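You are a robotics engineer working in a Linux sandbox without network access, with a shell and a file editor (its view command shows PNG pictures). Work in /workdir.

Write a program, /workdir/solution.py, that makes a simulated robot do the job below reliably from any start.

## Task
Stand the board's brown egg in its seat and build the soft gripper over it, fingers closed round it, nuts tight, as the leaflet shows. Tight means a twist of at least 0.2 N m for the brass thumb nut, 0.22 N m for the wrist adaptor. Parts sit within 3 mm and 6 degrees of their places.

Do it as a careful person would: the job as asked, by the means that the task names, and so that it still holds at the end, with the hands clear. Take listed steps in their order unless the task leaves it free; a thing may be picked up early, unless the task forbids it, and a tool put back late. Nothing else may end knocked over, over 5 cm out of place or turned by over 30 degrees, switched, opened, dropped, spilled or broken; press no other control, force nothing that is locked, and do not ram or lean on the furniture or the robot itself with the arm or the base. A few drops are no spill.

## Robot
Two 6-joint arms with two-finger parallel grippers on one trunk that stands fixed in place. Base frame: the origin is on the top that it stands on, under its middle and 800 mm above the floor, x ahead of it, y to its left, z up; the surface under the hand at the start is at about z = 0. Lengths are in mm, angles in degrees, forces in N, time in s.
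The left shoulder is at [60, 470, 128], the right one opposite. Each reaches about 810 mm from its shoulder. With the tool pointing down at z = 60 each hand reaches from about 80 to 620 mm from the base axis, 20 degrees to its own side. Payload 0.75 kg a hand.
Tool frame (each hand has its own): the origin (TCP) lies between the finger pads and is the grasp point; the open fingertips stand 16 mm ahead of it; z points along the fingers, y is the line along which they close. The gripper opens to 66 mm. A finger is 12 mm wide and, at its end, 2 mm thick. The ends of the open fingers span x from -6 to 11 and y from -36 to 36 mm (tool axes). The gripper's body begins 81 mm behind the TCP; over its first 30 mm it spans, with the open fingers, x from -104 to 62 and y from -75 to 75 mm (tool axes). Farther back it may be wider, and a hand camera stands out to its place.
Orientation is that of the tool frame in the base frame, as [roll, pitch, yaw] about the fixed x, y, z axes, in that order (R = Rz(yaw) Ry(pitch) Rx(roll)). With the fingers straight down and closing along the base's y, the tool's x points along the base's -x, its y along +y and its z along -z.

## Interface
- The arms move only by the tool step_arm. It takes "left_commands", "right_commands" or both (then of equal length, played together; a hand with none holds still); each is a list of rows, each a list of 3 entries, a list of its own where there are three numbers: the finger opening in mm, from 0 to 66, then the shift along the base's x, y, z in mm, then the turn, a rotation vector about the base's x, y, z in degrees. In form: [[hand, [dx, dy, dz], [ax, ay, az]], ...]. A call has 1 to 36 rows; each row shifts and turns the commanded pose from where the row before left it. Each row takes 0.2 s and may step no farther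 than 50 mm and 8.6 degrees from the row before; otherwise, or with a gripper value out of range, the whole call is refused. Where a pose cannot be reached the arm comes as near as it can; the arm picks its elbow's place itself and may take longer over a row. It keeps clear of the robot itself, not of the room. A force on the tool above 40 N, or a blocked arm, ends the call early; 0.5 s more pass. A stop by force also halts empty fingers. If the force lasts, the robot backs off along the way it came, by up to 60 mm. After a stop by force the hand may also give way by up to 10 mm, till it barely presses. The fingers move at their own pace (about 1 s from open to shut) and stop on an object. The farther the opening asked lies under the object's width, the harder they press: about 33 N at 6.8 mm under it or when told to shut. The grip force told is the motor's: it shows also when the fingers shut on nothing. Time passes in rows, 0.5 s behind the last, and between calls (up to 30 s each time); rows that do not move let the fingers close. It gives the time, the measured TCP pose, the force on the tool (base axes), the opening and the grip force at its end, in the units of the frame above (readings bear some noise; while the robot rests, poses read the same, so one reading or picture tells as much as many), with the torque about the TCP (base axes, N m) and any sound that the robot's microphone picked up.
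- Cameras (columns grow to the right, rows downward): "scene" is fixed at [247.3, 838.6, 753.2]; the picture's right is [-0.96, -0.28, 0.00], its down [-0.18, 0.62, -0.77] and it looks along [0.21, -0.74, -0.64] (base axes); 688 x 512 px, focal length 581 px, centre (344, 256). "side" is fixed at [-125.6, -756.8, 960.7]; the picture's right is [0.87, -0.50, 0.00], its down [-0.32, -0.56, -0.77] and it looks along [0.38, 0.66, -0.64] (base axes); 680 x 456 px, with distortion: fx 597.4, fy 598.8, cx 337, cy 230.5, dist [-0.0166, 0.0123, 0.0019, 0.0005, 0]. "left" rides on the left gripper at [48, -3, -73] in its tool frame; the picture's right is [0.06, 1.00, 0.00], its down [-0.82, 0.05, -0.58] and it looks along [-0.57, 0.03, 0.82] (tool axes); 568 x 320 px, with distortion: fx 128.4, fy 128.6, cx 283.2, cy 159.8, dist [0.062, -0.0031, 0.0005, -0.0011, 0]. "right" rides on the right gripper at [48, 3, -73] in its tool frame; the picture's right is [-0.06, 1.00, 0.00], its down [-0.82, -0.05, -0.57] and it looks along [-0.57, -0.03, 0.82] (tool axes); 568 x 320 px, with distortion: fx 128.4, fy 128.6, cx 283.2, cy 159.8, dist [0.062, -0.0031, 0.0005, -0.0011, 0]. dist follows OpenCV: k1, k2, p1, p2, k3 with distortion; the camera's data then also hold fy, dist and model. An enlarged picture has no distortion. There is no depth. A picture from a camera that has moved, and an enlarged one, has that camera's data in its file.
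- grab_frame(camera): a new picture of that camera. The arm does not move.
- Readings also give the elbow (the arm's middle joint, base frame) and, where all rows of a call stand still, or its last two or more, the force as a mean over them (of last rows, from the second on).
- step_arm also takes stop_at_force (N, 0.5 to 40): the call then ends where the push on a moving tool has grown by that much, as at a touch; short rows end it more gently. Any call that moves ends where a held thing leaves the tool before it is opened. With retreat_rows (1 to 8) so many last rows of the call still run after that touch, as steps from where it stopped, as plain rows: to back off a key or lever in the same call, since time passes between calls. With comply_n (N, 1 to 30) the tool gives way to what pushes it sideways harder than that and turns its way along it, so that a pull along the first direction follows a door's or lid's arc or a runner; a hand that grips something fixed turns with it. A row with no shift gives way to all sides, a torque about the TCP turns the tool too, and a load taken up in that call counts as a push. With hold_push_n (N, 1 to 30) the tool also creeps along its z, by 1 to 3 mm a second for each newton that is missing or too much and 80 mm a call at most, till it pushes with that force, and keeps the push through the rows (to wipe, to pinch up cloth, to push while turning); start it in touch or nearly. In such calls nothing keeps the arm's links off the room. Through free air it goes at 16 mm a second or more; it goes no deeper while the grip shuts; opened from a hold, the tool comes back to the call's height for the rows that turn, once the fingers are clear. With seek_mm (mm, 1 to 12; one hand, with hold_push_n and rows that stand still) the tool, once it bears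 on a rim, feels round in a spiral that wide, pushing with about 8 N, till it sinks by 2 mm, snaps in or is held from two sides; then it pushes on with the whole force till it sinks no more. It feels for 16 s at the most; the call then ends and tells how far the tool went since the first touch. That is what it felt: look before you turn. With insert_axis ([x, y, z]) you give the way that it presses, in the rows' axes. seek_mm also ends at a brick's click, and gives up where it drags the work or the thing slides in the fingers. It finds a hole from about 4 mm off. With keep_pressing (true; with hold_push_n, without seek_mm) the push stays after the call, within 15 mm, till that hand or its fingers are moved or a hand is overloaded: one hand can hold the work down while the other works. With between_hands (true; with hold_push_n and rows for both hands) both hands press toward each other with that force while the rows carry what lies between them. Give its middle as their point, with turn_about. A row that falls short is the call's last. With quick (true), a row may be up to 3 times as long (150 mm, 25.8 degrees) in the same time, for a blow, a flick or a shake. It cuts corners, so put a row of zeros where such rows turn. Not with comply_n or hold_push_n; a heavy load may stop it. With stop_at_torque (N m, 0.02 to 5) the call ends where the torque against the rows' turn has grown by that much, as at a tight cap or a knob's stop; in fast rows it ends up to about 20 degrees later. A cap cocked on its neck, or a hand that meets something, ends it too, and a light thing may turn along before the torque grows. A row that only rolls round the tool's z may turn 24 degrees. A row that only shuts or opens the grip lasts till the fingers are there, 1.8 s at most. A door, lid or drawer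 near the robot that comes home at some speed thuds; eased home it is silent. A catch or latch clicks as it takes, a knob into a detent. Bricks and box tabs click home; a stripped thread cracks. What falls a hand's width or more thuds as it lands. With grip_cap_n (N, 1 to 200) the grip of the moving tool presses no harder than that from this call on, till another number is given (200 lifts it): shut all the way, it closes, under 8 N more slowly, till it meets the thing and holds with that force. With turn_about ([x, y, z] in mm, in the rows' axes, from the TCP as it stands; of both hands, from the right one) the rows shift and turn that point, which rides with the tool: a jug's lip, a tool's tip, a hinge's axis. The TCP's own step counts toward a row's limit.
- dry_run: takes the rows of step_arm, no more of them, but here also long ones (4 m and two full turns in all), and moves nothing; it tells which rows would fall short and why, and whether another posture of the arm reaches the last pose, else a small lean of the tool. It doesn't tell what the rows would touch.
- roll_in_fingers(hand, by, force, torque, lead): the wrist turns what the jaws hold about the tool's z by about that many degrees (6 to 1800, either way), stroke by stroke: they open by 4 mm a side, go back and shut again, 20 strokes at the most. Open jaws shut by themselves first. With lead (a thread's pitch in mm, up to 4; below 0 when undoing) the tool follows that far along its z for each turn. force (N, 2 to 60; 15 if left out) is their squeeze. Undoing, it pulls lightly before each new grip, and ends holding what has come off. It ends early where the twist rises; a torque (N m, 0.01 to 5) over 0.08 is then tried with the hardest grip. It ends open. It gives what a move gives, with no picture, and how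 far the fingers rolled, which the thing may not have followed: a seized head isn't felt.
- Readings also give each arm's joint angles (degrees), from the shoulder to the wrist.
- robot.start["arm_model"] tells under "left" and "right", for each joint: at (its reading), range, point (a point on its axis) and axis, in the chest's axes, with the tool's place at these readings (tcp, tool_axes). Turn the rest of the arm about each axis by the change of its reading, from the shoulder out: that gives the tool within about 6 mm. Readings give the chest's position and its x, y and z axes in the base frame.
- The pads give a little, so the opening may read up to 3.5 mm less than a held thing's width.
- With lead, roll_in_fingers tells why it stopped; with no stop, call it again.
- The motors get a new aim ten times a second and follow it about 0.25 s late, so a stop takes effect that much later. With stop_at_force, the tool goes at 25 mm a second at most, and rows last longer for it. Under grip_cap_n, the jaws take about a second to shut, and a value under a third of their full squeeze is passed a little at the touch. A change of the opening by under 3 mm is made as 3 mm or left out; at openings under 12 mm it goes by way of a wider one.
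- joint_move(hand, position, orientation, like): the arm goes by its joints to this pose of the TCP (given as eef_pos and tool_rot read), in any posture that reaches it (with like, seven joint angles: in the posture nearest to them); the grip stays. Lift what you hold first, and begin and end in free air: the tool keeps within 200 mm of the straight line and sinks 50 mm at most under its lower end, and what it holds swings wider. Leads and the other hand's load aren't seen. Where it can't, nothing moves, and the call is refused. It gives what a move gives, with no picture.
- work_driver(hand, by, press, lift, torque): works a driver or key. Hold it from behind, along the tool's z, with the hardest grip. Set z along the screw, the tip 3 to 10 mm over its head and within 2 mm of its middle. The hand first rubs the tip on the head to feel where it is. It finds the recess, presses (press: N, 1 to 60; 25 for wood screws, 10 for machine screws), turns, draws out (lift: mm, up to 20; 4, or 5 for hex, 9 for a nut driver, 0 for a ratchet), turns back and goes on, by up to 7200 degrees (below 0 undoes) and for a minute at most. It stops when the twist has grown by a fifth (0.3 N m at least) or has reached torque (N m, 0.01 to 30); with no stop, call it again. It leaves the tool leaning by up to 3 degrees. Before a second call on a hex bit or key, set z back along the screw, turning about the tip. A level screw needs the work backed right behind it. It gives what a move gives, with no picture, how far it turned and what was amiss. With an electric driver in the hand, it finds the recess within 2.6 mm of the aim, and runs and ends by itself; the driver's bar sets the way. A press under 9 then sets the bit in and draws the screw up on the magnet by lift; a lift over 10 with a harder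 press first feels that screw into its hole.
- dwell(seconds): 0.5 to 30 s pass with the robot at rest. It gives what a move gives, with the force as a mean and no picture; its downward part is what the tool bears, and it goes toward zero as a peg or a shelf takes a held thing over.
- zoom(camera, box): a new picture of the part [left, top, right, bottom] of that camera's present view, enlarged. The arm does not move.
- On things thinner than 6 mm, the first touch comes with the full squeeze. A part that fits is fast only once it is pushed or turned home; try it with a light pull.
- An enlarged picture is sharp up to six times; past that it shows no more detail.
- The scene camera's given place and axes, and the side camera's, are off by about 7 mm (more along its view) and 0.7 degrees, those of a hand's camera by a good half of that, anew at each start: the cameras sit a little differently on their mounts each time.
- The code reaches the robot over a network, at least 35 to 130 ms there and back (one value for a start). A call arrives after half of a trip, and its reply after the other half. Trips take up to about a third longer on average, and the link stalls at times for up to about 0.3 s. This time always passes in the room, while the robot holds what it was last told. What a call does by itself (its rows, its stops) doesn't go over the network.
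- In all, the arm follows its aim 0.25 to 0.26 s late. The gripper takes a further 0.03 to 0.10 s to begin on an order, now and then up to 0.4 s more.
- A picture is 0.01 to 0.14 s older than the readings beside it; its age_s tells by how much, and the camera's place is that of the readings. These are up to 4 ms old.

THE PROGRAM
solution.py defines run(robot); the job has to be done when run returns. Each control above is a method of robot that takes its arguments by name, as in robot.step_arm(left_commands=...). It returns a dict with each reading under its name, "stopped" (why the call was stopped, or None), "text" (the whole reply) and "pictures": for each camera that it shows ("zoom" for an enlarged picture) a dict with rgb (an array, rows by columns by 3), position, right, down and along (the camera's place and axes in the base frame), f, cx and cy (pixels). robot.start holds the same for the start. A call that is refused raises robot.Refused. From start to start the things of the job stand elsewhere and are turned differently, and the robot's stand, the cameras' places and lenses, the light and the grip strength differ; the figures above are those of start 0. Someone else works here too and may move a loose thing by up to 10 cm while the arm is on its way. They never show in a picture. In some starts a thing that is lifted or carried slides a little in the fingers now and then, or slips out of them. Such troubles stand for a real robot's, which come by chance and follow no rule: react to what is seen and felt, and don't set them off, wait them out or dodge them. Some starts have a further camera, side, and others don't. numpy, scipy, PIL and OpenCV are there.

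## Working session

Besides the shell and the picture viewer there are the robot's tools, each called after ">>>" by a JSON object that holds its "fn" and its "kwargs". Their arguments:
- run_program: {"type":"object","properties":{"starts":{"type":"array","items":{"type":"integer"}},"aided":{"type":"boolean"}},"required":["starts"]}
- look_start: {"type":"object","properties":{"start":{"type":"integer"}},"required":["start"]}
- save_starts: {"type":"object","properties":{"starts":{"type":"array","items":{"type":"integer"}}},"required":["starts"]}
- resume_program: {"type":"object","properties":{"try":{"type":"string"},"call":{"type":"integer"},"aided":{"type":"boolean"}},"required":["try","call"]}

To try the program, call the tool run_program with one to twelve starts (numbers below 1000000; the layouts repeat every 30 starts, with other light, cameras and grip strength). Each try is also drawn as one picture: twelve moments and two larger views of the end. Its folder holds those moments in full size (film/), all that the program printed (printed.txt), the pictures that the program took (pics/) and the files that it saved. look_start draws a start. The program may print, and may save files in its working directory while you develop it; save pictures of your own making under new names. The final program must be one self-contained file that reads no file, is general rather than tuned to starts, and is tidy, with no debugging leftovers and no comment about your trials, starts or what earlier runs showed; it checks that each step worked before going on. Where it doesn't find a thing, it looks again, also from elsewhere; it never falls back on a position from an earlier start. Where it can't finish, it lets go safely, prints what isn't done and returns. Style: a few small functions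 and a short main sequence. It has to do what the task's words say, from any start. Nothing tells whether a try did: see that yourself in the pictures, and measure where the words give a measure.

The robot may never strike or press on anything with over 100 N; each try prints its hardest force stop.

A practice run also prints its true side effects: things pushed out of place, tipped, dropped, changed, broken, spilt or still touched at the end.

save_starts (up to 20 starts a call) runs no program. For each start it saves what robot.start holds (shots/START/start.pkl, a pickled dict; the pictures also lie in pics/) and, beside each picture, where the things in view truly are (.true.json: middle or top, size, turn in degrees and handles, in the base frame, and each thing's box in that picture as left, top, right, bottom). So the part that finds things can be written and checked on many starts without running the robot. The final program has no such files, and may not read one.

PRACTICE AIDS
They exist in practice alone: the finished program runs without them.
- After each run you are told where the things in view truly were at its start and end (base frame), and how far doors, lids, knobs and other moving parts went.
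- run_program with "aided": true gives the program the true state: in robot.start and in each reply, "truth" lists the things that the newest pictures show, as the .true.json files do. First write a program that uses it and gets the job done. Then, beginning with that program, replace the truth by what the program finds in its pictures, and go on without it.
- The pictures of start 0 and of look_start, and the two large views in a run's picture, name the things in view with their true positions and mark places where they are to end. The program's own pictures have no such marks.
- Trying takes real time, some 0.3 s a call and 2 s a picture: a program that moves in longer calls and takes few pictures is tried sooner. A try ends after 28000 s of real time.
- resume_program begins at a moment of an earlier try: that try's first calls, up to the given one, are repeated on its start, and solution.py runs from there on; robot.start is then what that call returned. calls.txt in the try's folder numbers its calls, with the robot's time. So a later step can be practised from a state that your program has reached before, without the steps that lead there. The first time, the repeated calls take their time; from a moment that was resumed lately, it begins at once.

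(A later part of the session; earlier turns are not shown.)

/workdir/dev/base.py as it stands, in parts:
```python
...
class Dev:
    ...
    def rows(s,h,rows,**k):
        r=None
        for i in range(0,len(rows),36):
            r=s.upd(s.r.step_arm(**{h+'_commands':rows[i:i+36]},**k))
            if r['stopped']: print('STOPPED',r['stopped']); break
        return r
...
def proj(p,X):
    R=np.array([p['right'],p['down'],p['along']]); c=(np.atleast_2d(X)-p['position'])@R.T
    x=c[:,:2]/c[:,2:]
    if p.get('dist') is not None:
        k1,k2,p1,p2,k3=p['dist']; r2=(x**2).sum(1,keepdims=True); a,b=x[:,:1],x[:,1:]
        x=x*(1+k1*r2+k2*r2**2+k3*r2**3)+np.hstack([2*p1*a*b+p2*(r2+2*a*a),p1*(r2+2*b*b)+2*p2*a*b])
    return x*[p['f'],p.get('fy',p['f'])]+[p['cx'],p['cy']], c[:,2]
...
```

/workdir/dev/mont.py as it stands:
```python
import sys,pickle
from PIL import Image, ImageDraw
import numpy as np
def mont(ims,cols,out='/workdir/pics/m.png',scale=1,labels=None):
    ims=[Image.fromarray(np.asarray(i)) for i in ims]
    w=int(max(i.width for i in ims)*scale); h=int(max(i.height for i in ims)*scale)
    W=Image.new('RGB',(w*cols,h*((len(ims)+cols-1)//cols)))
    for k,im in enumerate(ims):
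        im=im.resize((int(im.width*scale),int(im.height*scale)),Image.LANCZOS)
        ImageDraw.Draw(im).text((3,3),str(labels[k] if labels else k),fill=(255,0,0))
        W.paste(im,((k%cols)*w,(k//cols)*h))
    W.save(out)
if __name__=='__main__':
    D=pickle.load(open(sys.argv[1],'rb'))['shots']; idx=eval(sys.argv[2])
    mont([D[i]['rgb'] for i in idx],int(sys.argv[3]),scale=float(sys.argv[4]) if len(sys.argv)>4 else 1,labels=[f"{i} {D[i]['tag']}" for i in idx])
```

View /workdir/pics/m.png

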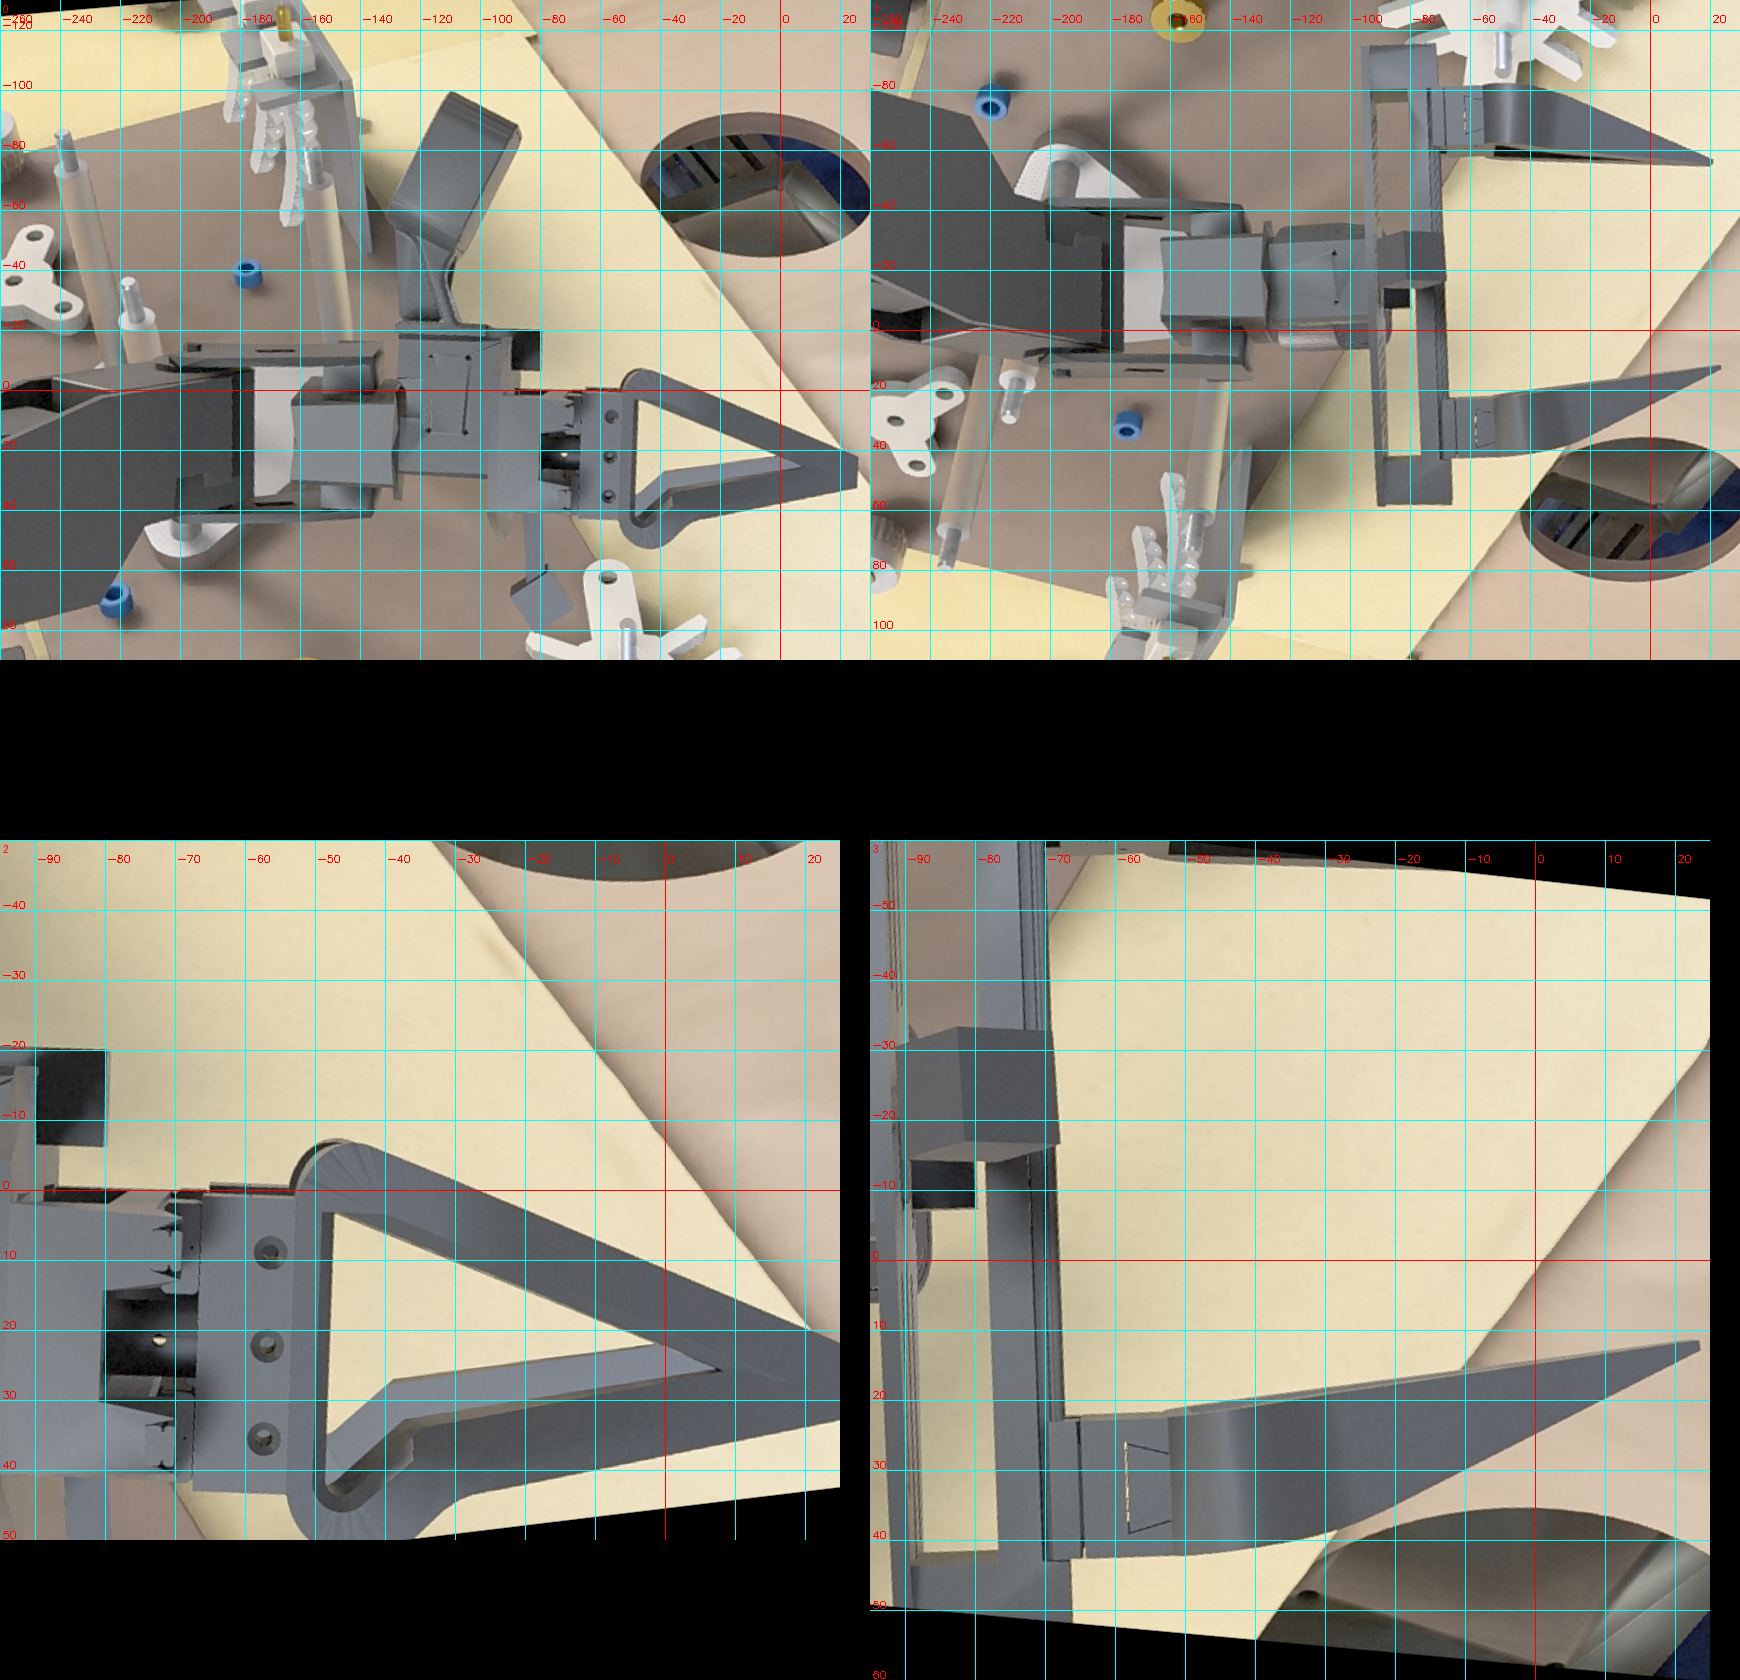

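```bash
cd /workdir/dev; cat > vis.py <<'EOF'
import numpy as np, cv2
from scipy.spatial import ConvexHull
from scipy.spatial.transform import Rotation
cv2.setNumThreads(1)

def unit(v):
    v=np.asarray(v,float); return v/np.maximum(np.linalg.norm(v,axis=-1,keepdims=True),1e-12)
def pose(turn=(0,0,0),at=(0,0,0)):
    T=np.eye(4); turn=np.asarray(turn,float)
    T[:3,:3]=turn if turn.ndim==2 else cv2.Rodrigues(np.radians(turn))[0]; T[:3,3]=at; return T
def inv(T):
    return pose(T[:3,:3].T,-T[:3,:3].T@T[:3,3])
def move(T,P): return np.asarray(P,float)@T[:3,:3].T+T[:3,3]
def turn_of(T): return np.degrees(Rotation.from_matrix(T[:3,:3]).as_rotvec())
def twist(T): return np.r_[T[:3,3],turn_of(T)]
def shift(d): return pose(d[3:],d[:3])
def arc(r,a0=0,a1=360,at=(0,0),step=10):
    a=np.radians(np.linspace(a0,a1,int(abs(a1-a0)/step)+2)); return np.c_[at[0]+r*np.cos(a),at[1]+r*np.sin(a)]
def thrice(P):
    return np.vstack([np.asarray(P,float)@pose((0,0,a))[:2,:2].T for a in(0,120,240)])
def rect(x0,x1,y0,y1): return np.array([[x0,y0],[x1,y0],[x1,y1],[x0,y1]],float)

class Shape:
    """edges: rows of point, tangent, outward, length. rounds: x,y,r,z,nr,nz,length. solids: convex"""
    def __init__(s,step=1.0):
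        s.step=step; s.edges=np.zeros((0,10)); s.rounds=np.zeros((0,7)); s.solids=[]; s.corners=[]
    def line(s,a,b,out):
        a,b=np.asarray(a,float),np.asarray(b,float); L=np.linalg.norm(b-a); n=max(1,round(L/s.step))
        if L<1e-6: return s
        P=a+(np.arange(n)[:,None]+.5)/n*(b-a)
        s.edges=np.vstack([s.edges,np.c_[P,np.tile(np.r_[(b-a)/L,unit(out),L/n],(n,1))]]); return s
    def circle(s,r,z,out,at=(0,0)):
        n=max(16,round(6.283*r/s.step)); a=np.arange(n)*2*np.pi/n; c,si=np.cos(a),np.sin(a); o=unit(out); k=np.ones(n)
        s.edges=np.vstack([s.edges,np.c_[at[0]+r*c,at[1]+r*si,z*k,-si,c,0*k,o[0]*c,o[0]*si,o[1]*k,6.283*r/n*k]]); return s
    def solid(s,P):
        P=np.asarray(P,float); h=ConvexHull(P); _,i=np.unique(np.round(h.equations,3)+0.,axis=0,return_index=True)
        s.solids.append(h.equations[i]); s.corners.append(P[h.vertices]); return s
    def block(s,outline,z0,z1):
        return s.solid([(*p,z) for p in outline for z in(z0,z1)])
    def lathe(s,profile,at=(0,0),smooth=False,rims=(0,-1)):
        """convex body of revolution; profile (r,z) from bottom to top"""
        pr=np.array(profile,float); d=unit(np.diff(pr,axis=0)); nrm=np.c_[d[:,1],-d[:,0]]
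        for a,b,n in zip(pr,pr[1:],nrm):
            L=np.linalg.norm(b-a); k=max(1,round(L/s.step)); P=a+(np.arange(k)[:,None]+.5)/k*(b-a)
            s.rounds=np.vstack([s.rounds,np.c_[np.tile(at,(k,1)),P,np.tile(np.r_[n,L/k],(k,1))]])
        for i in rims: s.circle(*pr[i],(1,-1 if i==0 else 1),at)
        keep=pr[np.unique(np.linspace(0,len(pr)-1,min(len(pr),7)).round().astype(int))]
        return s.solid([(*p,z) for r,z in keep for p in arc(r,0,330,at,31)])
    def rod(s,r,z0,z1,at=(0,0),rims=(0,-1)): return s.lathe([(r,z0),(r,z1)],at,rims=rims)
    def hole(s,r,z,side,at=(0,0)): return s.circle(r,z,(0,side),at)
    def plate(s,outline,z0,z1,convex=True):
        P=np.asarray(outline,float); P=P[np.linalg.norm(P-np.roll(P,1,0),axis=1)>1e-3]; Q=np.roll(P,-1,0); d=unit(Q-P); N=np.c_[d[:,1],-d[:,0]]
        for p,q,n,m in zip(P,Q,N,np.roll(N,1,0)):
            s.line((*p,z0),(*q,z0),(*n,-1)).line((*p,z1),(*q,z1),(*n,1))
            if n@m<.8: s.line((*p,z0),(*p,z1),(*(n+m),0))
        return s.block(P,z0,z1) if convex else s
    def done(s):
        k=max(len(e) for e in s.solids)
        s.planes=np.array([np.vstack([e,np.repeat(e[:1],k-len(e),0)]) for e in s.solids],np.float32)
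        s.balls=np.array([np.r_[(c.min(0)+c.max(0))/2,np.linalg.norm(c-(c.min(0)+c.max(0))/2,axis=1).max()] for c in s.corners])
        return s
    def hides(s,P,eye):
        """which points are hidden from eye (own frame)"""
        D=eye-P; L2=(D*D).sum(1); C=s.balls[:,:3]
        t=np.clip((C@D.T-(P*D).sum(1))/L2,0,1)
        near=(((P+t[...,None]*D)-C[:,None])**2).sum(2)<s.balls[:,3:]**2
        k,i=np.nonzero(near); pl=s.planes[k]
        a=np.einsum('nkj,nj->nk',pl[...,:3],P[i].astype(np.float32))+pl[...,3]; b=(s.planes[...,:3]@eye+s.planes[...,3])[k]
        t=a/np.where(np.abs(a-b)<1e-9,-1e-9,a-b); ent=a>b
        hit=np.maximum(np.where(ent,t,0).max(1,initial=0),0)<np.minimum(np.where(ent,1,t).min(1,initial=1),1)
        out=np.zeros(len(P),bool); out[i[hit]]=True; return out
    def outline(s,eye):
        """edge samples seen from eye: point, normal across the edge and the ray, seen length, outward"""
        E=s.edges; x=np.cross(E[:,3:6],unit(E[:,:3]-eye)); sn=np.linalg.norm(x,axis=1)
        M=unit(x); M*=np.where((M*E[:,6:9]).sum(1)<0,-1,1)[:,None]
        parts=[(E[:,:3],M,E[:,9]*sn,E[:,6:9])]
        x0,y0,r,z,nr,nz,L=s.rounds.T; ex,ey=eye[0]-x0,eye[1]-y0
        c=(nr*r+nz*(z-eye[2]))/np.maximum(nr*np.hypot(ex,ey),1e-9); ok=np.abs(c)<.995
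        for sg in(1,-1):
            a=np.arctan2(ey,ex)+sg*np.arccos(np.clip(c,-1,1)); P=np.c_[x0+r*np.cos(a),y0+r*np.sin(a),z]; N=np.c_[nr*np.cos(a),nr*np.sin(a),nz]
            w=L*np.linalg.norm(np.cross(np.c_[-nz*np.cos(a),-nz*np.sin(a),nr],unit(P-eye)),axis=1)
            parts.append((P[ok],N[ok],w[ok],N[ok]))
        P,M,w,O=(np.concatenate(x) for x in zip(*parts))
        ok=~s.hides(P+.25*O,eye)
        return P[ok],M[ok],w[ok]

class View:
    def __init__(s,p):
        s.rgb=p['rgb']; s.f=np.array([p['f'],p.get('fy',p['f'])]); s.c=np.array([p['cx'],p['cy']])-.5; s.dist=p.get('dist')
        s.T=pose(np.array([p['right'],p['down'],p['along']]).T,p['position'])
        u,_,vt=np.linalg.svd(s.T[:3,:3]); s.T[:3,:3]=u@vt
        s.img=cv2.GaussianBlur(np.sqrt(s.rgb.astype(np.float32)+4)*16,(0,0),.8); s.size=np.array(s.rgb.shape[1::-1])
    def px(s,C):
        x=C[...,:2]/np.maximum(C[...,2:],1e-3)
        if s.dist is not None:
            k1,k2,p1,p2,k3=s.dist; r2=np.minimum((x**2).sum(-1,keepdims=True),9); a,b=x[...,:1],x[...,1:]
            x=x*(1+k1*r2+k2*r2**2+k3*r2**3)+np.concatenate([2*p1*a*b+p2*(r2+2*a*a),p1*(r2+2*b*b)+2*p2*a*b],-1)
        return x*s.f+s.c
    def inside(s,uv,m=2): return ((uv>m)&(uv<s.size-1-m)).all(-1)

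def samples(v,shape,T,blockers=()):
    """T: shape in the camera's frame. blockers: (shape, T)"""
    P,M,w=shape.outline(inv(T)[:3,3]); C=move(T,P); M=M@T[:3,:3].T
    uv=v.px(C); ok=v.inside(uv)&(C[:,2]>15); P,C,M,w,uv=P[ok],C[ok],M[ok],w[ok],uv[ok]
    for sh,Tb in blockers:
        B=inv(Tb); ok=~sh.hides(move(B,C+.4*M-.4*unit(C)),B[:3,3]); P,C,M,w,uv=P[ok],C[ok],M[ok],w[ok],uv[ok]
    t=np.cross(M,unit(C)); dt=(v.px(C+.05*t)-uv)/.05; dm=(v.px(C+.05*M)-uv)/.05
    n=unit(np.c_[dt[:,1],-dt[:,0]]); gain=(n*dm).sum(1); n*=np.sign(gain)[:,None]
    return P,C,M,w*np.linalg.norm(dt,axis=1),uv,n,np.abs(gain)

def profiles(v,uv,n,reach):
    """edge strength along each normal, as peaks"""
    s=np.arange(-reach-1,reach+1.01,.5,dtype=np.float32); t=np.c_[-n[:,1],n[:,0]]; I=0
    for k in(-1.5,0,1.5):
        q=((uv+k*t)[:,None]+s[None,:,None]*n[:,None]).astype(np.float32)
        I=I+cv2.remap(v.img,q[...,0],q[...,1],cv2.INTER_LINEAR,borderMode=cv2.BORDER_REPLICATE)/3
    G=np.linalg.norm(I[:,2:]-I[:,:-2],axis=2); a,b,c=G[:,:-2],G[:,1:-1],G[:,2:]
    peak=(b>a)&(b>=c); off=.25*(a-c)/np.minimum(a-2*b+c,-1e-6)
    g=np.where(peak,b*b/(b*b+7.**2),0)**1.5
    k=np.argsort(-g/(1+(s[2:-2]/reach)**2),axis=1)[:,:4]
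    return np.take_along_axis(s[2:-2]+np.where(peak,off,0),k,1),np.take_along_axis(g,k,1)

def pull(S,g,pred,sig):
    w=g*np.exp(-.5*((S-pred[:,None])/sig)**2); t=w.sum(1)
    return (w*S).sum(1)/np.maximum(t,1e-9)-pred,t/(t+.12)

def adjust(sights,x0,prior=None,sigmas=(8,4,2,1),verbose=False):
    """sights(x) -> list of (view, shape, T, blockers). prior(x) -> residuals"""
    x=np.array(x0,float); n=len(x); E=np.eye(n)
    for sig in sigmas:
        S0=sights(x); Sd=[sights(x+e*1e-2) for e in E]; rows=[]
        for i,(v,sh,T,bl) in enumerate(S0):
            P,C,M,w,uv,nn,gain=samples(v,sh,T,bl)
            if len(P)==0: continue
            D=np.array([(s[i][2]-T)[:3]/1e-2 for s in Sd])
            J=np.einsum('ni,kij,nj->nk',M,D,np.c_[P,np.ones(len(P))],optimize=True)*gain[:,None]
            rows.append((J,*profiles(v,uv,nn,int(2.5*sig+1)),np.minimum(w,4)/4,np.full(len(P),i)))
        if not rows: return x,0,None
        J,S,g,w,idx=(np.concatenate(a) for a in zip(*rows))
        r0=prior(x) if prior else np.zeros(0); Jp=np.array([(prior(x+e*1e-3)-r0)/1e-3 for e in E]).T if prior else np.zeros((0,n))
        d=np.zeros(n)
        for it in range(10):
            sg=sig*(1-.045*it); r,k=pull(S,g,J@d,sg); W=w*k/max(sg,1.)**2
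            H=J.T@(J*W[:,None]); d+=np.linalg.solve(H+Jp.T@Jp+1e-6*E,J.T@(W*r)-Jp.T@(r0+Jp@d))*(1.5 if 0<it<7 else 1)
        x=x+d
    r,k=pull(S,g,J@d,1.)
    per=np.bincount(idx,w*k,len(S0))/np.maximum(np.bincount(idx,w,len(S0)),1e-9)
    return x,(w*k).sum()/w.sum(),dict(H=H,per=per,n=np.bincount(idx,w,len(S0)))

def draw(v,items,scale=1,im=None,col=(0,255,0)):
    if im is None: im=cv2.resize(v.rgb,None,fx=scale,fy=scale,interpolation=cv2.INTER_CUBIC)
    for sh,T,bl in items:
        uv=samples(v,sh,T,bl)[4]
        for u in np.round((uv+.5)*scale-.5).astype(int): im[u[1],u[0]]=col; im[min(u[1]+1,im.shape[0]-1),u[0]]=col
    return im
EOF
cat > shapes.py <<'EOF'
from vis import *
POSTS=thrice([(70,0)])
def hull(P): return P[ConvexHull(P).vertices]
def stand(t=10,rp=8,hs=150,top=174,rs=4,rb=18,rc=56,peg=10,rg=4,R=70,step=2):
    s=Shape(step); posts=thrice([(R,0)])
    s.plate(hull(np.vstack([arc(rb,0,345,p,16) for p in posts]+[arc(rc,0,345,step=16)])),0,t)
    for p in posts: s.rod(rp,t,hs,p).lathe([(rs,hs),(rs,top-1),(rs-1,top)],p,rims=(-1,))
    s.lathe([(rg,t),(rg,t+peg-1),(rg-1,t+peg)],rims=(-1,))
    return s.done()
def board(x0=-120,x1=150,y0=-300,y1=300,t=9):
    return Shape(4).plate(rect(x0,x1,y0,y1),-t,0).done()
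def rack(xw=118,tw=5,hw=72,h=122,ts=5,xf=72,sw=9,pitch=56):
    s=Shape(2).plate(rect(xw,xw+tw,-hw,hw),0,h)
    ys=[-hw,-pitch-sw,-pitch+sw,-sw,sw,pitch-sw,pitch+sw,hw]
    for a,b in zip(ys[::2],ys[1::2]): s.plate(rect(xf,xw,a,b),h-ts,h)
    return s.done()
EOF
cat > t1.py <<'EOF'
from shapes import *
import pickle
from mont import mont
D=pickle.load(open('../runs/006_start0/shots.pkl','rb'))['shots']
ims=[]
for i in(2,3,11,16,17,25):
    v=View(D[i]); W=inv(v.T)@pose(at=(360,100,23))
    ims.append(draw(v,[(stand(),W,()),(board(),W,()),(rack(),W@pose(at=(0,-200,0)),())]))
mont(ims,3,scale=.9)
EOF
python3 t1.py
```

```text
(no output)
```

View /workdir/pics/m.png

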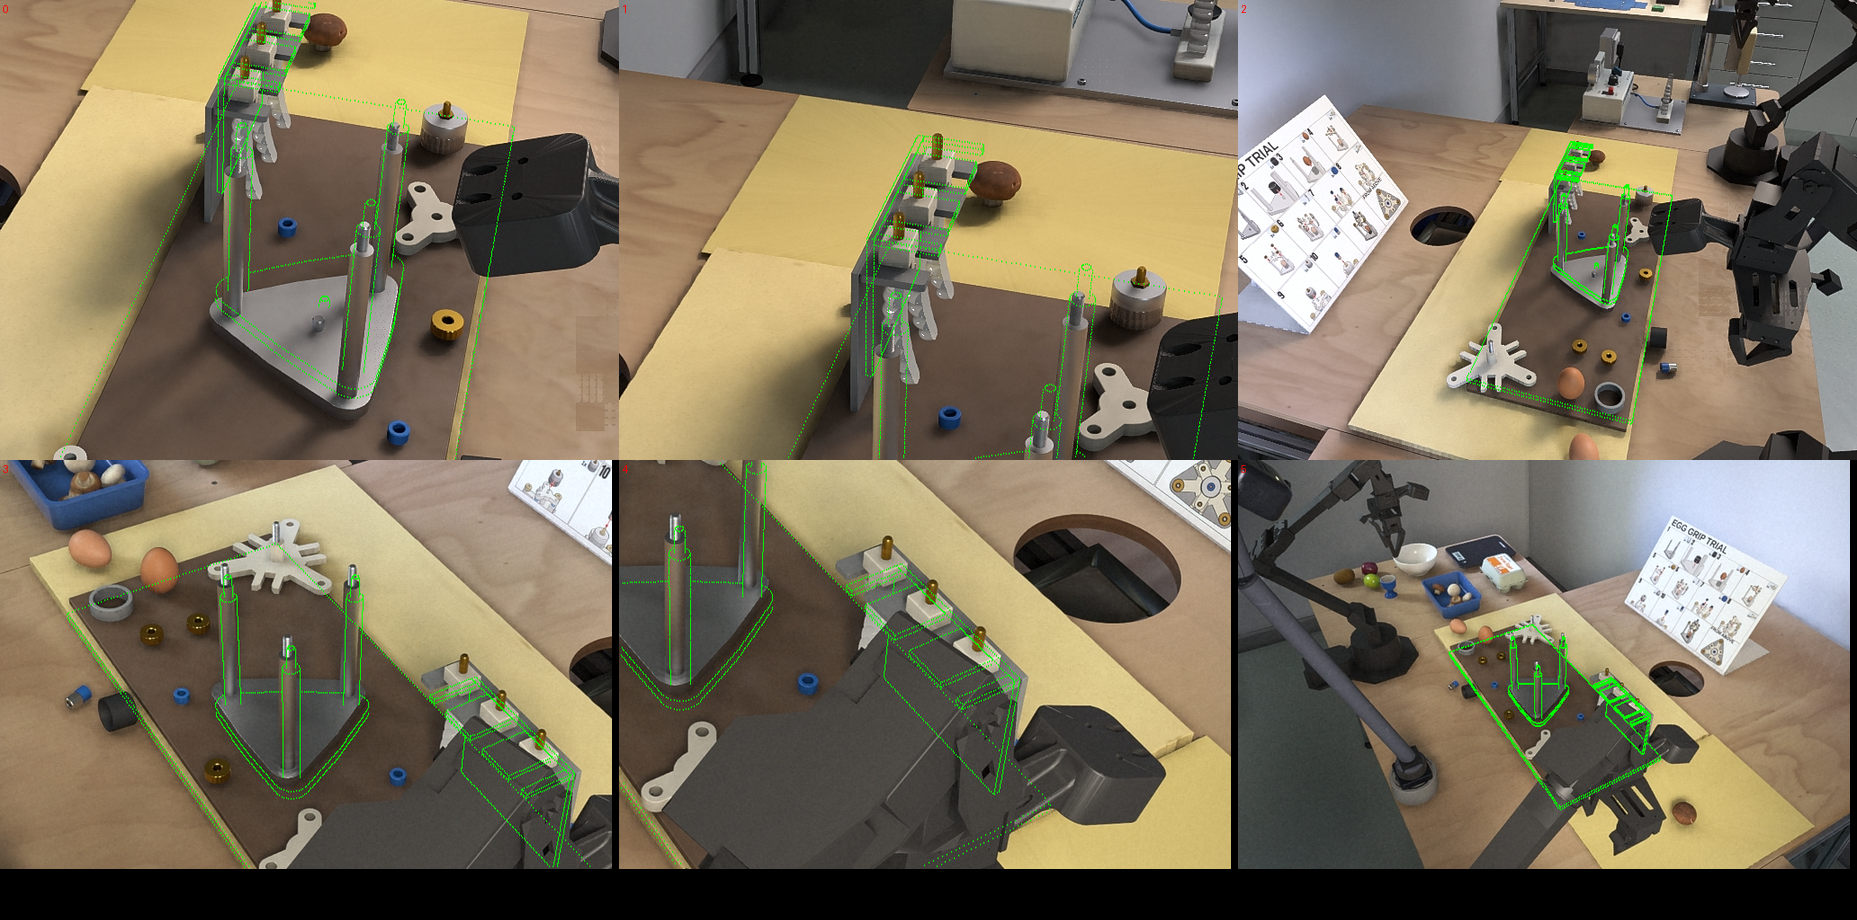

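```bash
cd /workdir/dev; cat >> vis.py <<'EOF'

def edge_maps(v,level):
    """edge strength in eight directions, on the picture shrunk by level"""
    if not hasattr(v,'maps'): v.maps={}
    if level not in v.maps:
        im=v.img if level==1 else cv2.GaussianBlur(cv2.resize(v.img,None,fx=1/level,fy=1/level,interpolation=cv2.INTER_AREA),(0,0),.5)
        gx,gy=(cv2.Sobel(im,-1,*d,scale=1/8) for d in((1,0),(0,1)))
        xx,yy,xy=(gx*gx).sum(2),(gy*gy).sum(2),(gx*gy).sum(2); e=xx+yy+1e-6; out=[]
        for a in np.arange(8)*np.pi/8:
            g=xx*np.cos(a)**2+yy*np.sin(a)**2+xy*np.sin(2*a)
            m=cv2.GaussianBlur(((g/e)**3*g/(g+5.**2)).astype(np.float32),(0,0),.8)
            out.append(m-cv2.blur(m,(11,11))*.7)
        v.maps[level]=np.array(out)
    return v.maps[level]

def match(v,uv,n,w,reach,level):
    """how well the outline fits at each shift of up to reach (shrunk pixels)"""
    M=np.pad(edge_maps(v,level),((0,0),(reach+1,)*2,(reach+1,)*2))
    win=np.lib.stride_tricks.sliding_window_view(M,(2*reach+1,)*2,(1,2))
    q=np.round((uv+.5)/level+.5).astype(int); o=np.round(np.arctan2(n[:,1],n[:,0])/np.pi*8).astype(int)%8
    return np.tensordot(w/max(w.sum(),1e-9),win[o,q[:,1],q[:,0]],1)

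def slide(v,items,reach,level):
    """camera turn that brings the outlines onto the picture's edges"""
    s=[samples(v,*it) for it in items]; w,uv,n=(np.concatenate([a[k] for a in s]) for k in(3,4,5))
    k=slice(None,None,max(1,len(w)//500)); sc=match(v,uv[k],n[k],w[k],reach//level,level)
    j=np.unravel_index(sc.argmax(),sc.shape); d=(np.array(j[::-1])-reach//level)*level
    c=np.average(uv,0,w); a,b=(unit(np.r_[(u-v.c)/v.f,1]) for u in(c,c+d))
    return pose(np.degrees(np.cross(a,b))),sc.max()
EOF
cat > sfit.py <<'EOF'
from vis import *
from scipy.spatial import cKDTree
import functools
def adjust_shape(sights,x0,prior=None,sigmas=(8,4,2,1,1)):
    x=np.array(x0,float); n=len(x); E=np.eye(n)
    for sig in sigmas:
        S0=sights(x); Sd=[sights(x+e*1e-2) for e in E]; rows=[]
        for i,(v,sh,T,bl) in enumerate(S0):
            P,C,M,w,uv,nn,gain=samples(v,sh,T,bl)
            if len(P)==0: continue
            D=np.array([(s[i][2]-T)[:3]/1e-2 for s in Sd])
            J=np.einsum('ni,kij,nj->nk',M,D,np.c_[P,np.ones(len(P))],optimize=True)
            Mo=M@T[:3,:3]
            for k,s in enumerate(Sd):
                if s[i][1] is not sh:
                    P2,M2,_=s[i][1].outline(inv(T)[:3,3]); d,j=cKDTree(np.c_[P2,M2]).query(np.c_[P,Mo])
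                    J[:,k]+=np.where(d<.1,((P2[j]-P)*Mo).sum(1)/1e-2,0)
            rows.append((J*gain[:,None],*profiles(v,uv,nn,int(2.5*sig+1)),np.minimum(w,4)/4,np.full(len(P),i)))
        J,S,g,w,idx=(np.concatenate(a) for a in zip(*rows))
        r0=prior(x) if prior else np.zeros(0); Jp=np.array([(prior(x+e*1e-3)-r0)/1e-3 for e in E]).T if prior else np.zeros((0,n))
        d=np.zeros(n)
        for it in range(14):
            sg=sig*(1-.03*it); r,k=pull(S,g,J@d,sg); W=w*k/max(sg,1.)**2
            H=J.T@(J*W[:,None]); d+=np.linalg.solve(H+Jp.T@Jp+1e-4*E,J.T@(W*r)-Jp.T@(r0+Jp@d))*(1.5 if 0<it<11 else 1)
        x=x+d
    r,k=pull(S,g,J@d,1.)
    per=np.bincount(idx,w*k,len(S0))/np.maximum(np.bincount(idx,w,len(S0)),1e-9)
    return x,(w*k).sum()/w.sum(),dict(H=H,per=per,sd=np.sqrt(np.diag(np.linalg.inv(H+Jp.T@Jp+1e-4*E))))
_c={}
def cached(fn,names,vals,**fixed):
    k=(fn,tuple(names),tuple(np.round(vals,6)),tuple(fixed.items()))
    if k not in _c:
        if len(_c)>400: _c.clear()
        _c[k]=fn(**dict(zip(names,vals)),**fixed)
    return _c[k]
def defaults(fn,names):
    import inspect; p=inspect.signature(fn).parameters; return [float(p[n].default) for n in names]
EOF
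cat > t2.py <<'EOF'
from shapes import *
from sfit import *
import pickle,time
from mont import mont
groups=[]
for s,y in((0,100),(22,-50),(1,0)):
    D=pickle.load(open(f'../runs/006_start{s}/shots.pkl','rb'))['shots']
    for cam in('scene','side'):
        if s==22 and cam=='side': continue
        vs=[View(p) for p in D if p['cam']==cam and p['tag']in('static','fullzoom')]
        W=inv(vs[0].T)@pose(at=(360,y,23))
        W=slide(vs[0],[(stand(),W,())],60,2)[0]@W
        groups.append((vs,W))
ns='t rp hs top rs rb rc peg rg'.split(); nb='x0 x1 y0 y1 t'.split(); nr='xw tw hw h ts xf sw'.split()
base=defaults(stand,ns)+defaults(board,nb)+defaults(rack,nr)+[-200]
base[9:13]=[-120,145,-290,295]
a,b,c=len(ns),len(ns)+len(nb),len(base)
def sights(x):
    st,bo,ra=cached(stand,ns,x[:a]),cached(board,nb,x[a:b]),cached(rack,nr,x[b:c-1]); out=[]
    for g,(vs,W0) in enumerate(groups):
        W=W0@shift(x[c+6*g:c+6*g+6]*[1,1,1,.1,.1,.1]); Wr=W@pose(at=(0,x[c-1],0))
        for v in vs: out+=[(v,st,W,[(ra,Wr)]),(v,bo,W,[(st,W),(ra,Wr)]),(v,ra,Wr,[(st,W)])]
    return out
x0=np.r_[base,np.zeros(6*len(groups))]
t=time.time()
x,q,info=adjust_shape(sights,x0,lambda x:(x-x0)/10,(16,10,6,4,2,1.5,1,1))
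print(time.time()-t,q)
print({k:round(v,2) for k,v in zip(ns+['b'+n for n in nb]+['r'+n for n in nr]+['ry'],x.tolist())}); print(np.round(x[c:].reshape(-1,6),1))
S=sights(x); ims=[]
for i in(0,5,6,10,29,30,37,36,38):
    ims.append(draw(S[3*i][0],[s[1:] for s in S[3*i:3*i+3]]))
mont(ims,3,scale=.9)
EOF
python3 t2.py
```

```text
18.785478115081787 0.6573544921001596
{'t': 11.81, 'rp': 7.98, 'hs': 151.18, 'top': 170.78, 'rs': 0.09, 'rb': 18.0, 'rc': 55.99, 'peg': 10.15, 'rg': 4.83, 'bx0': -114.75, 'bx1': 144.15, 'by0': -299.2, 'by1': 299.38, 'bt': 9.1, 'rxw': 125.29, 'rtw': 0.14, 'rhw': 67.33, 'rh': 123.93, 'rts': 15.89, 'rxf': 74.02, 'rsw': 11.48, 'ry': -195.92}
[[-0.2  3.2  0.5  2.2  1.1 -1.6]
 [ 1.1  2.7 -4.   1.1  0.1 -4.6]
 [ 1.8  4.6  3.1 -2.4 -9.  -4.9]
 [-0.3  2.6 -5.4 -3.2 -2.3  4.4]
 [ 1.8  4.9  4.1 -1.3 -0.3 -1.2]]/workdir/dev/sfit.py:28: RuntimeWarning: invalid value encountered in sqrt
  return x,(w*k).sum()/w.sum(),dict(H=H,per=per,sd=np.sqrt(np.diag(np.linalg.inv(H+Jp.T@Jp+1e-4*E))))
```

View /workdir/pics/m.png

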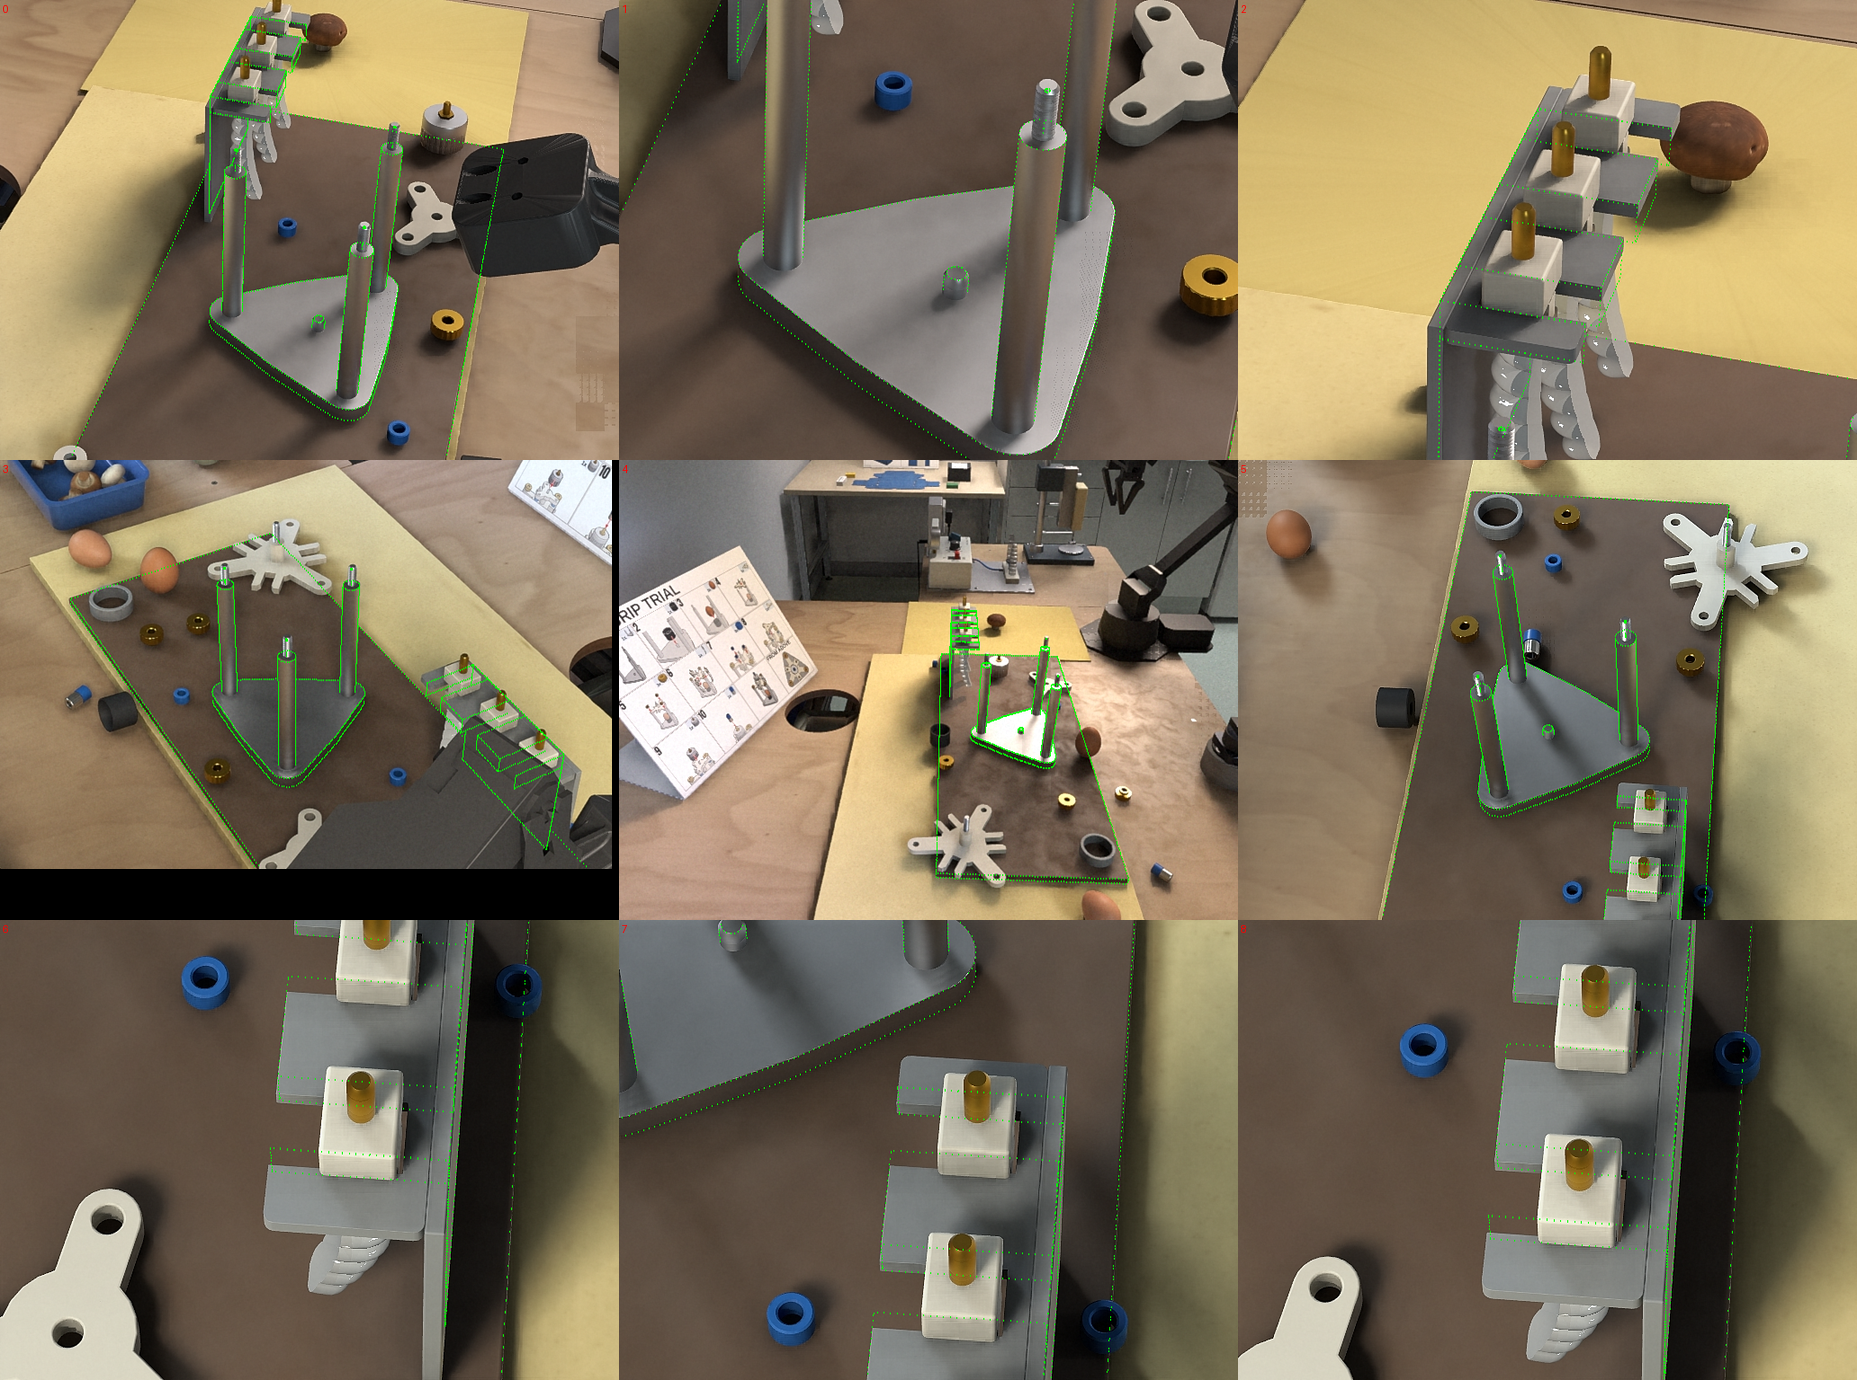

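```bash
cd /workdir/dev; cat > shapes.py <<'EOF'
from vis import *
POSTS=thrice([(70,0)])
def hull(P): return P[ConvexHull(P).vertices]
def stand(t=12,rp=8,hs=152,top=173.5,rs=4,rb=18,rc=56,peg=10,rg=4.8,R=70,step=2):
    s=Shape(step); posts=thrice([(R,0)])
    s.plate(hull(np.vstack([arc(rb,0,345,p,16) for p in posts]+[arc(rc,0,345,step=16)])),0,t)
    for p in posts: s.rod(rp,t,hs,p).lathe([(rs,hs),(rs,top-1),(rs-1,top)],p,rims=(-1,))
    s.lathe([(rg,t),(rg,t+peg-1),(rg-1,t+peg)],rims=(-1,))
    return s.done()
def board(x0=-115,x1=145,y0=-300,y1=300,t=9):
    return Shape(4).plate(rect(x0,x1,y0,y1),-t,0).done()
def rack(xw=124,tw=5,hw=84,h=122,ts=6,xf=76,sw=9,pitch=56):
    s=Shape(2).plate(rect(xw,xw+tw,-hw,hw),0,h)
    ys=[-hw,-pitch-sw,-pitch+sw,-sw,sw,pitch-sw,pitch+sw,hw]
    for a,b in zip(ys[::2],ys[1::2]): s.plate(rect(xf,xw,a,b),h-ts,h)
    return s.done()
def finger(a=11,b=14,h=16,r=4,top=35,bx=0):
    s=Shape(1).plate(rect(-a,a,-b,b),0,h)
    s.lathe([(r,h),(r,top-3),(r-1.5,top)],(bx,0),rims=(-1,))
    return s.done()
EOF
cat > t2.py <<'EOF'
from shapes import *
from sfit import *
import pickle,time
from mont import mont
groups=[]
for s,y in((0,100),(22,-50),(1,0)):
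    D=pickle.load(open(f'../runs/006_start{s}/shots.pkl','rb'))['shots']
    for cam in('scene','side'):
        if s==22 and cam=='side': continue
        vs=[View(p) for p in D if p['cam']==cam and p['tag']in('static','fullzoom')]
        if cam=='side': vs=vs[:1]+vs[2:3]+vs[4:7]+vs[-1:]
        W=inv(vs[0].T)@pose(at=(360,y,23))
        W=slide(vs[0],[(stand(),W,())],60,2)[0]@W
        st,bo=stand(),board()
        x,q,_=adjust(lambda x:[(v,sh,W@shift(x),()) for v in vs for sh in(st,bo)],np.zeros(6),lambda x:x/[10,10,10,1,1,1]); W=W@shift(x)
        groups.append((vs,W,s,cam))
ns='t rp hs top rs rb rc peg rg'.split(); nb='x0 x1 y0 y1 t'.split(); nr='xw tw hw h ts xf sw'.split(); nf='a b h r top bx'.split()
base=defaults(stand,ns)+defaults(board,nb)+defaults(rack,nr)+defaults(finger,nf)+[-200,105,0,0]
a,b,f,c=len(ns),len(ns)+len(nb),len(ns)+len(nb)+len(nr),len(base)
def sights(x):
    st,bo,ra,fi=cached(stand,ns,x[:a]),cached(board,nb,x[a:b]),cached(rack,nr,x[b:f]),cached(finger,nf,x[f:c-4]); out=[]
    for g,(vs,W0,*_) in enumerate(groups):
        W=W0@shift(x[c+6*g:c+6*g+6]*[1,1,1,.1,.1,.1]); Wr=W@pose(at=(0,x[c-4],0))
        F=[Wr@pose(at=(x[c-3],y,x[b+3])) for y in(-56,0,56)]
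        for v in vs:
            K=pose(np.degrees([-x[c-1]/v.f[0],x[c-2]/v.f[0],0]))
            al=[(st,K@W),(bo,K@W),(ra,K@Wr)]+[(fi,K@T) for T in F]
            out+=[(v,*it,[o for o in al if o is not it]) for it in al]
    return out
x0=np.r_[base,np.zeros(6*len(groups))]
t=time.time()
x,q,info=adjust_shape(sights,x0,lambda x:(x-x0)/3,(5,4,3,2,1.5,1,1))
print(time.time()-t,q)
print({k:round(v,2) for k,v in zip(ns+['b'+n for n in nb]+['r'+n for n in nr]+['f'+n for n in nf]+['ry','fx','du','dv'],x.tolist())}); print(np.round(x[c:].reshape(-1,6),1))
S=sights(x); ims=[]
for i in(6,14,22,31,32,33):
    ims.append(draw(S[6*i][0],[s[1:] for s in S[6*i:6*i+6]]))
mont(ims,3,scale=.9)
pickle.dump({(g[2],g[3]):g[1]@shift(x[c+6*i:c+6*i+6]*[1,1,1,.1,.1,.1]) for i,g in enumerate(groups)},open('cams006.pkl','wb'))
EOF
python3 t2.py
```

```text
18.935420036315918 0.7670600040544683
{'t': 12.29, 'rp': 7.98, 'hs': 151.76, 'top': 173.72, 'rs': 3.95, 'rb': 17.98, 'rc': 55.99, 'peg': 10.16, 'rg': 4.83, 'bx0': -114.86, 'bx1': 144.24, 'by0': -299.79, 'by1': 300.03, 'bt': 7.46, 'rxw': 125.57, 'rtw': 0.22, 'rhw': 84.95, 'rh': 122.17, 'rts': 5.86, 'rxf': 74.01, 'rsw': 11.26, 'fa': 10.64, 'fb': 13.27, 'fh': 15.93, 'fr': 3.89, 'ftop': 38.7, 'fbx': 8.16, 'ry': -200.14, 'fx': 99.72, 'du': 0.0, 'dv': 0.06}
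[[-0.1  1.3  1.  -0.2 -0.6  0.3]
 [-0.4 -1.   1.  -0.1 -1.  -0.3]
 [ 0.4  1.6  1.  -0.2 -0.6 -0.1]
 [ 0.4 -1.4  1.7 -0.7 -0.9  0.2]
 [ 0.1  0.3  0.3  0.   0.1  0. ]]
```

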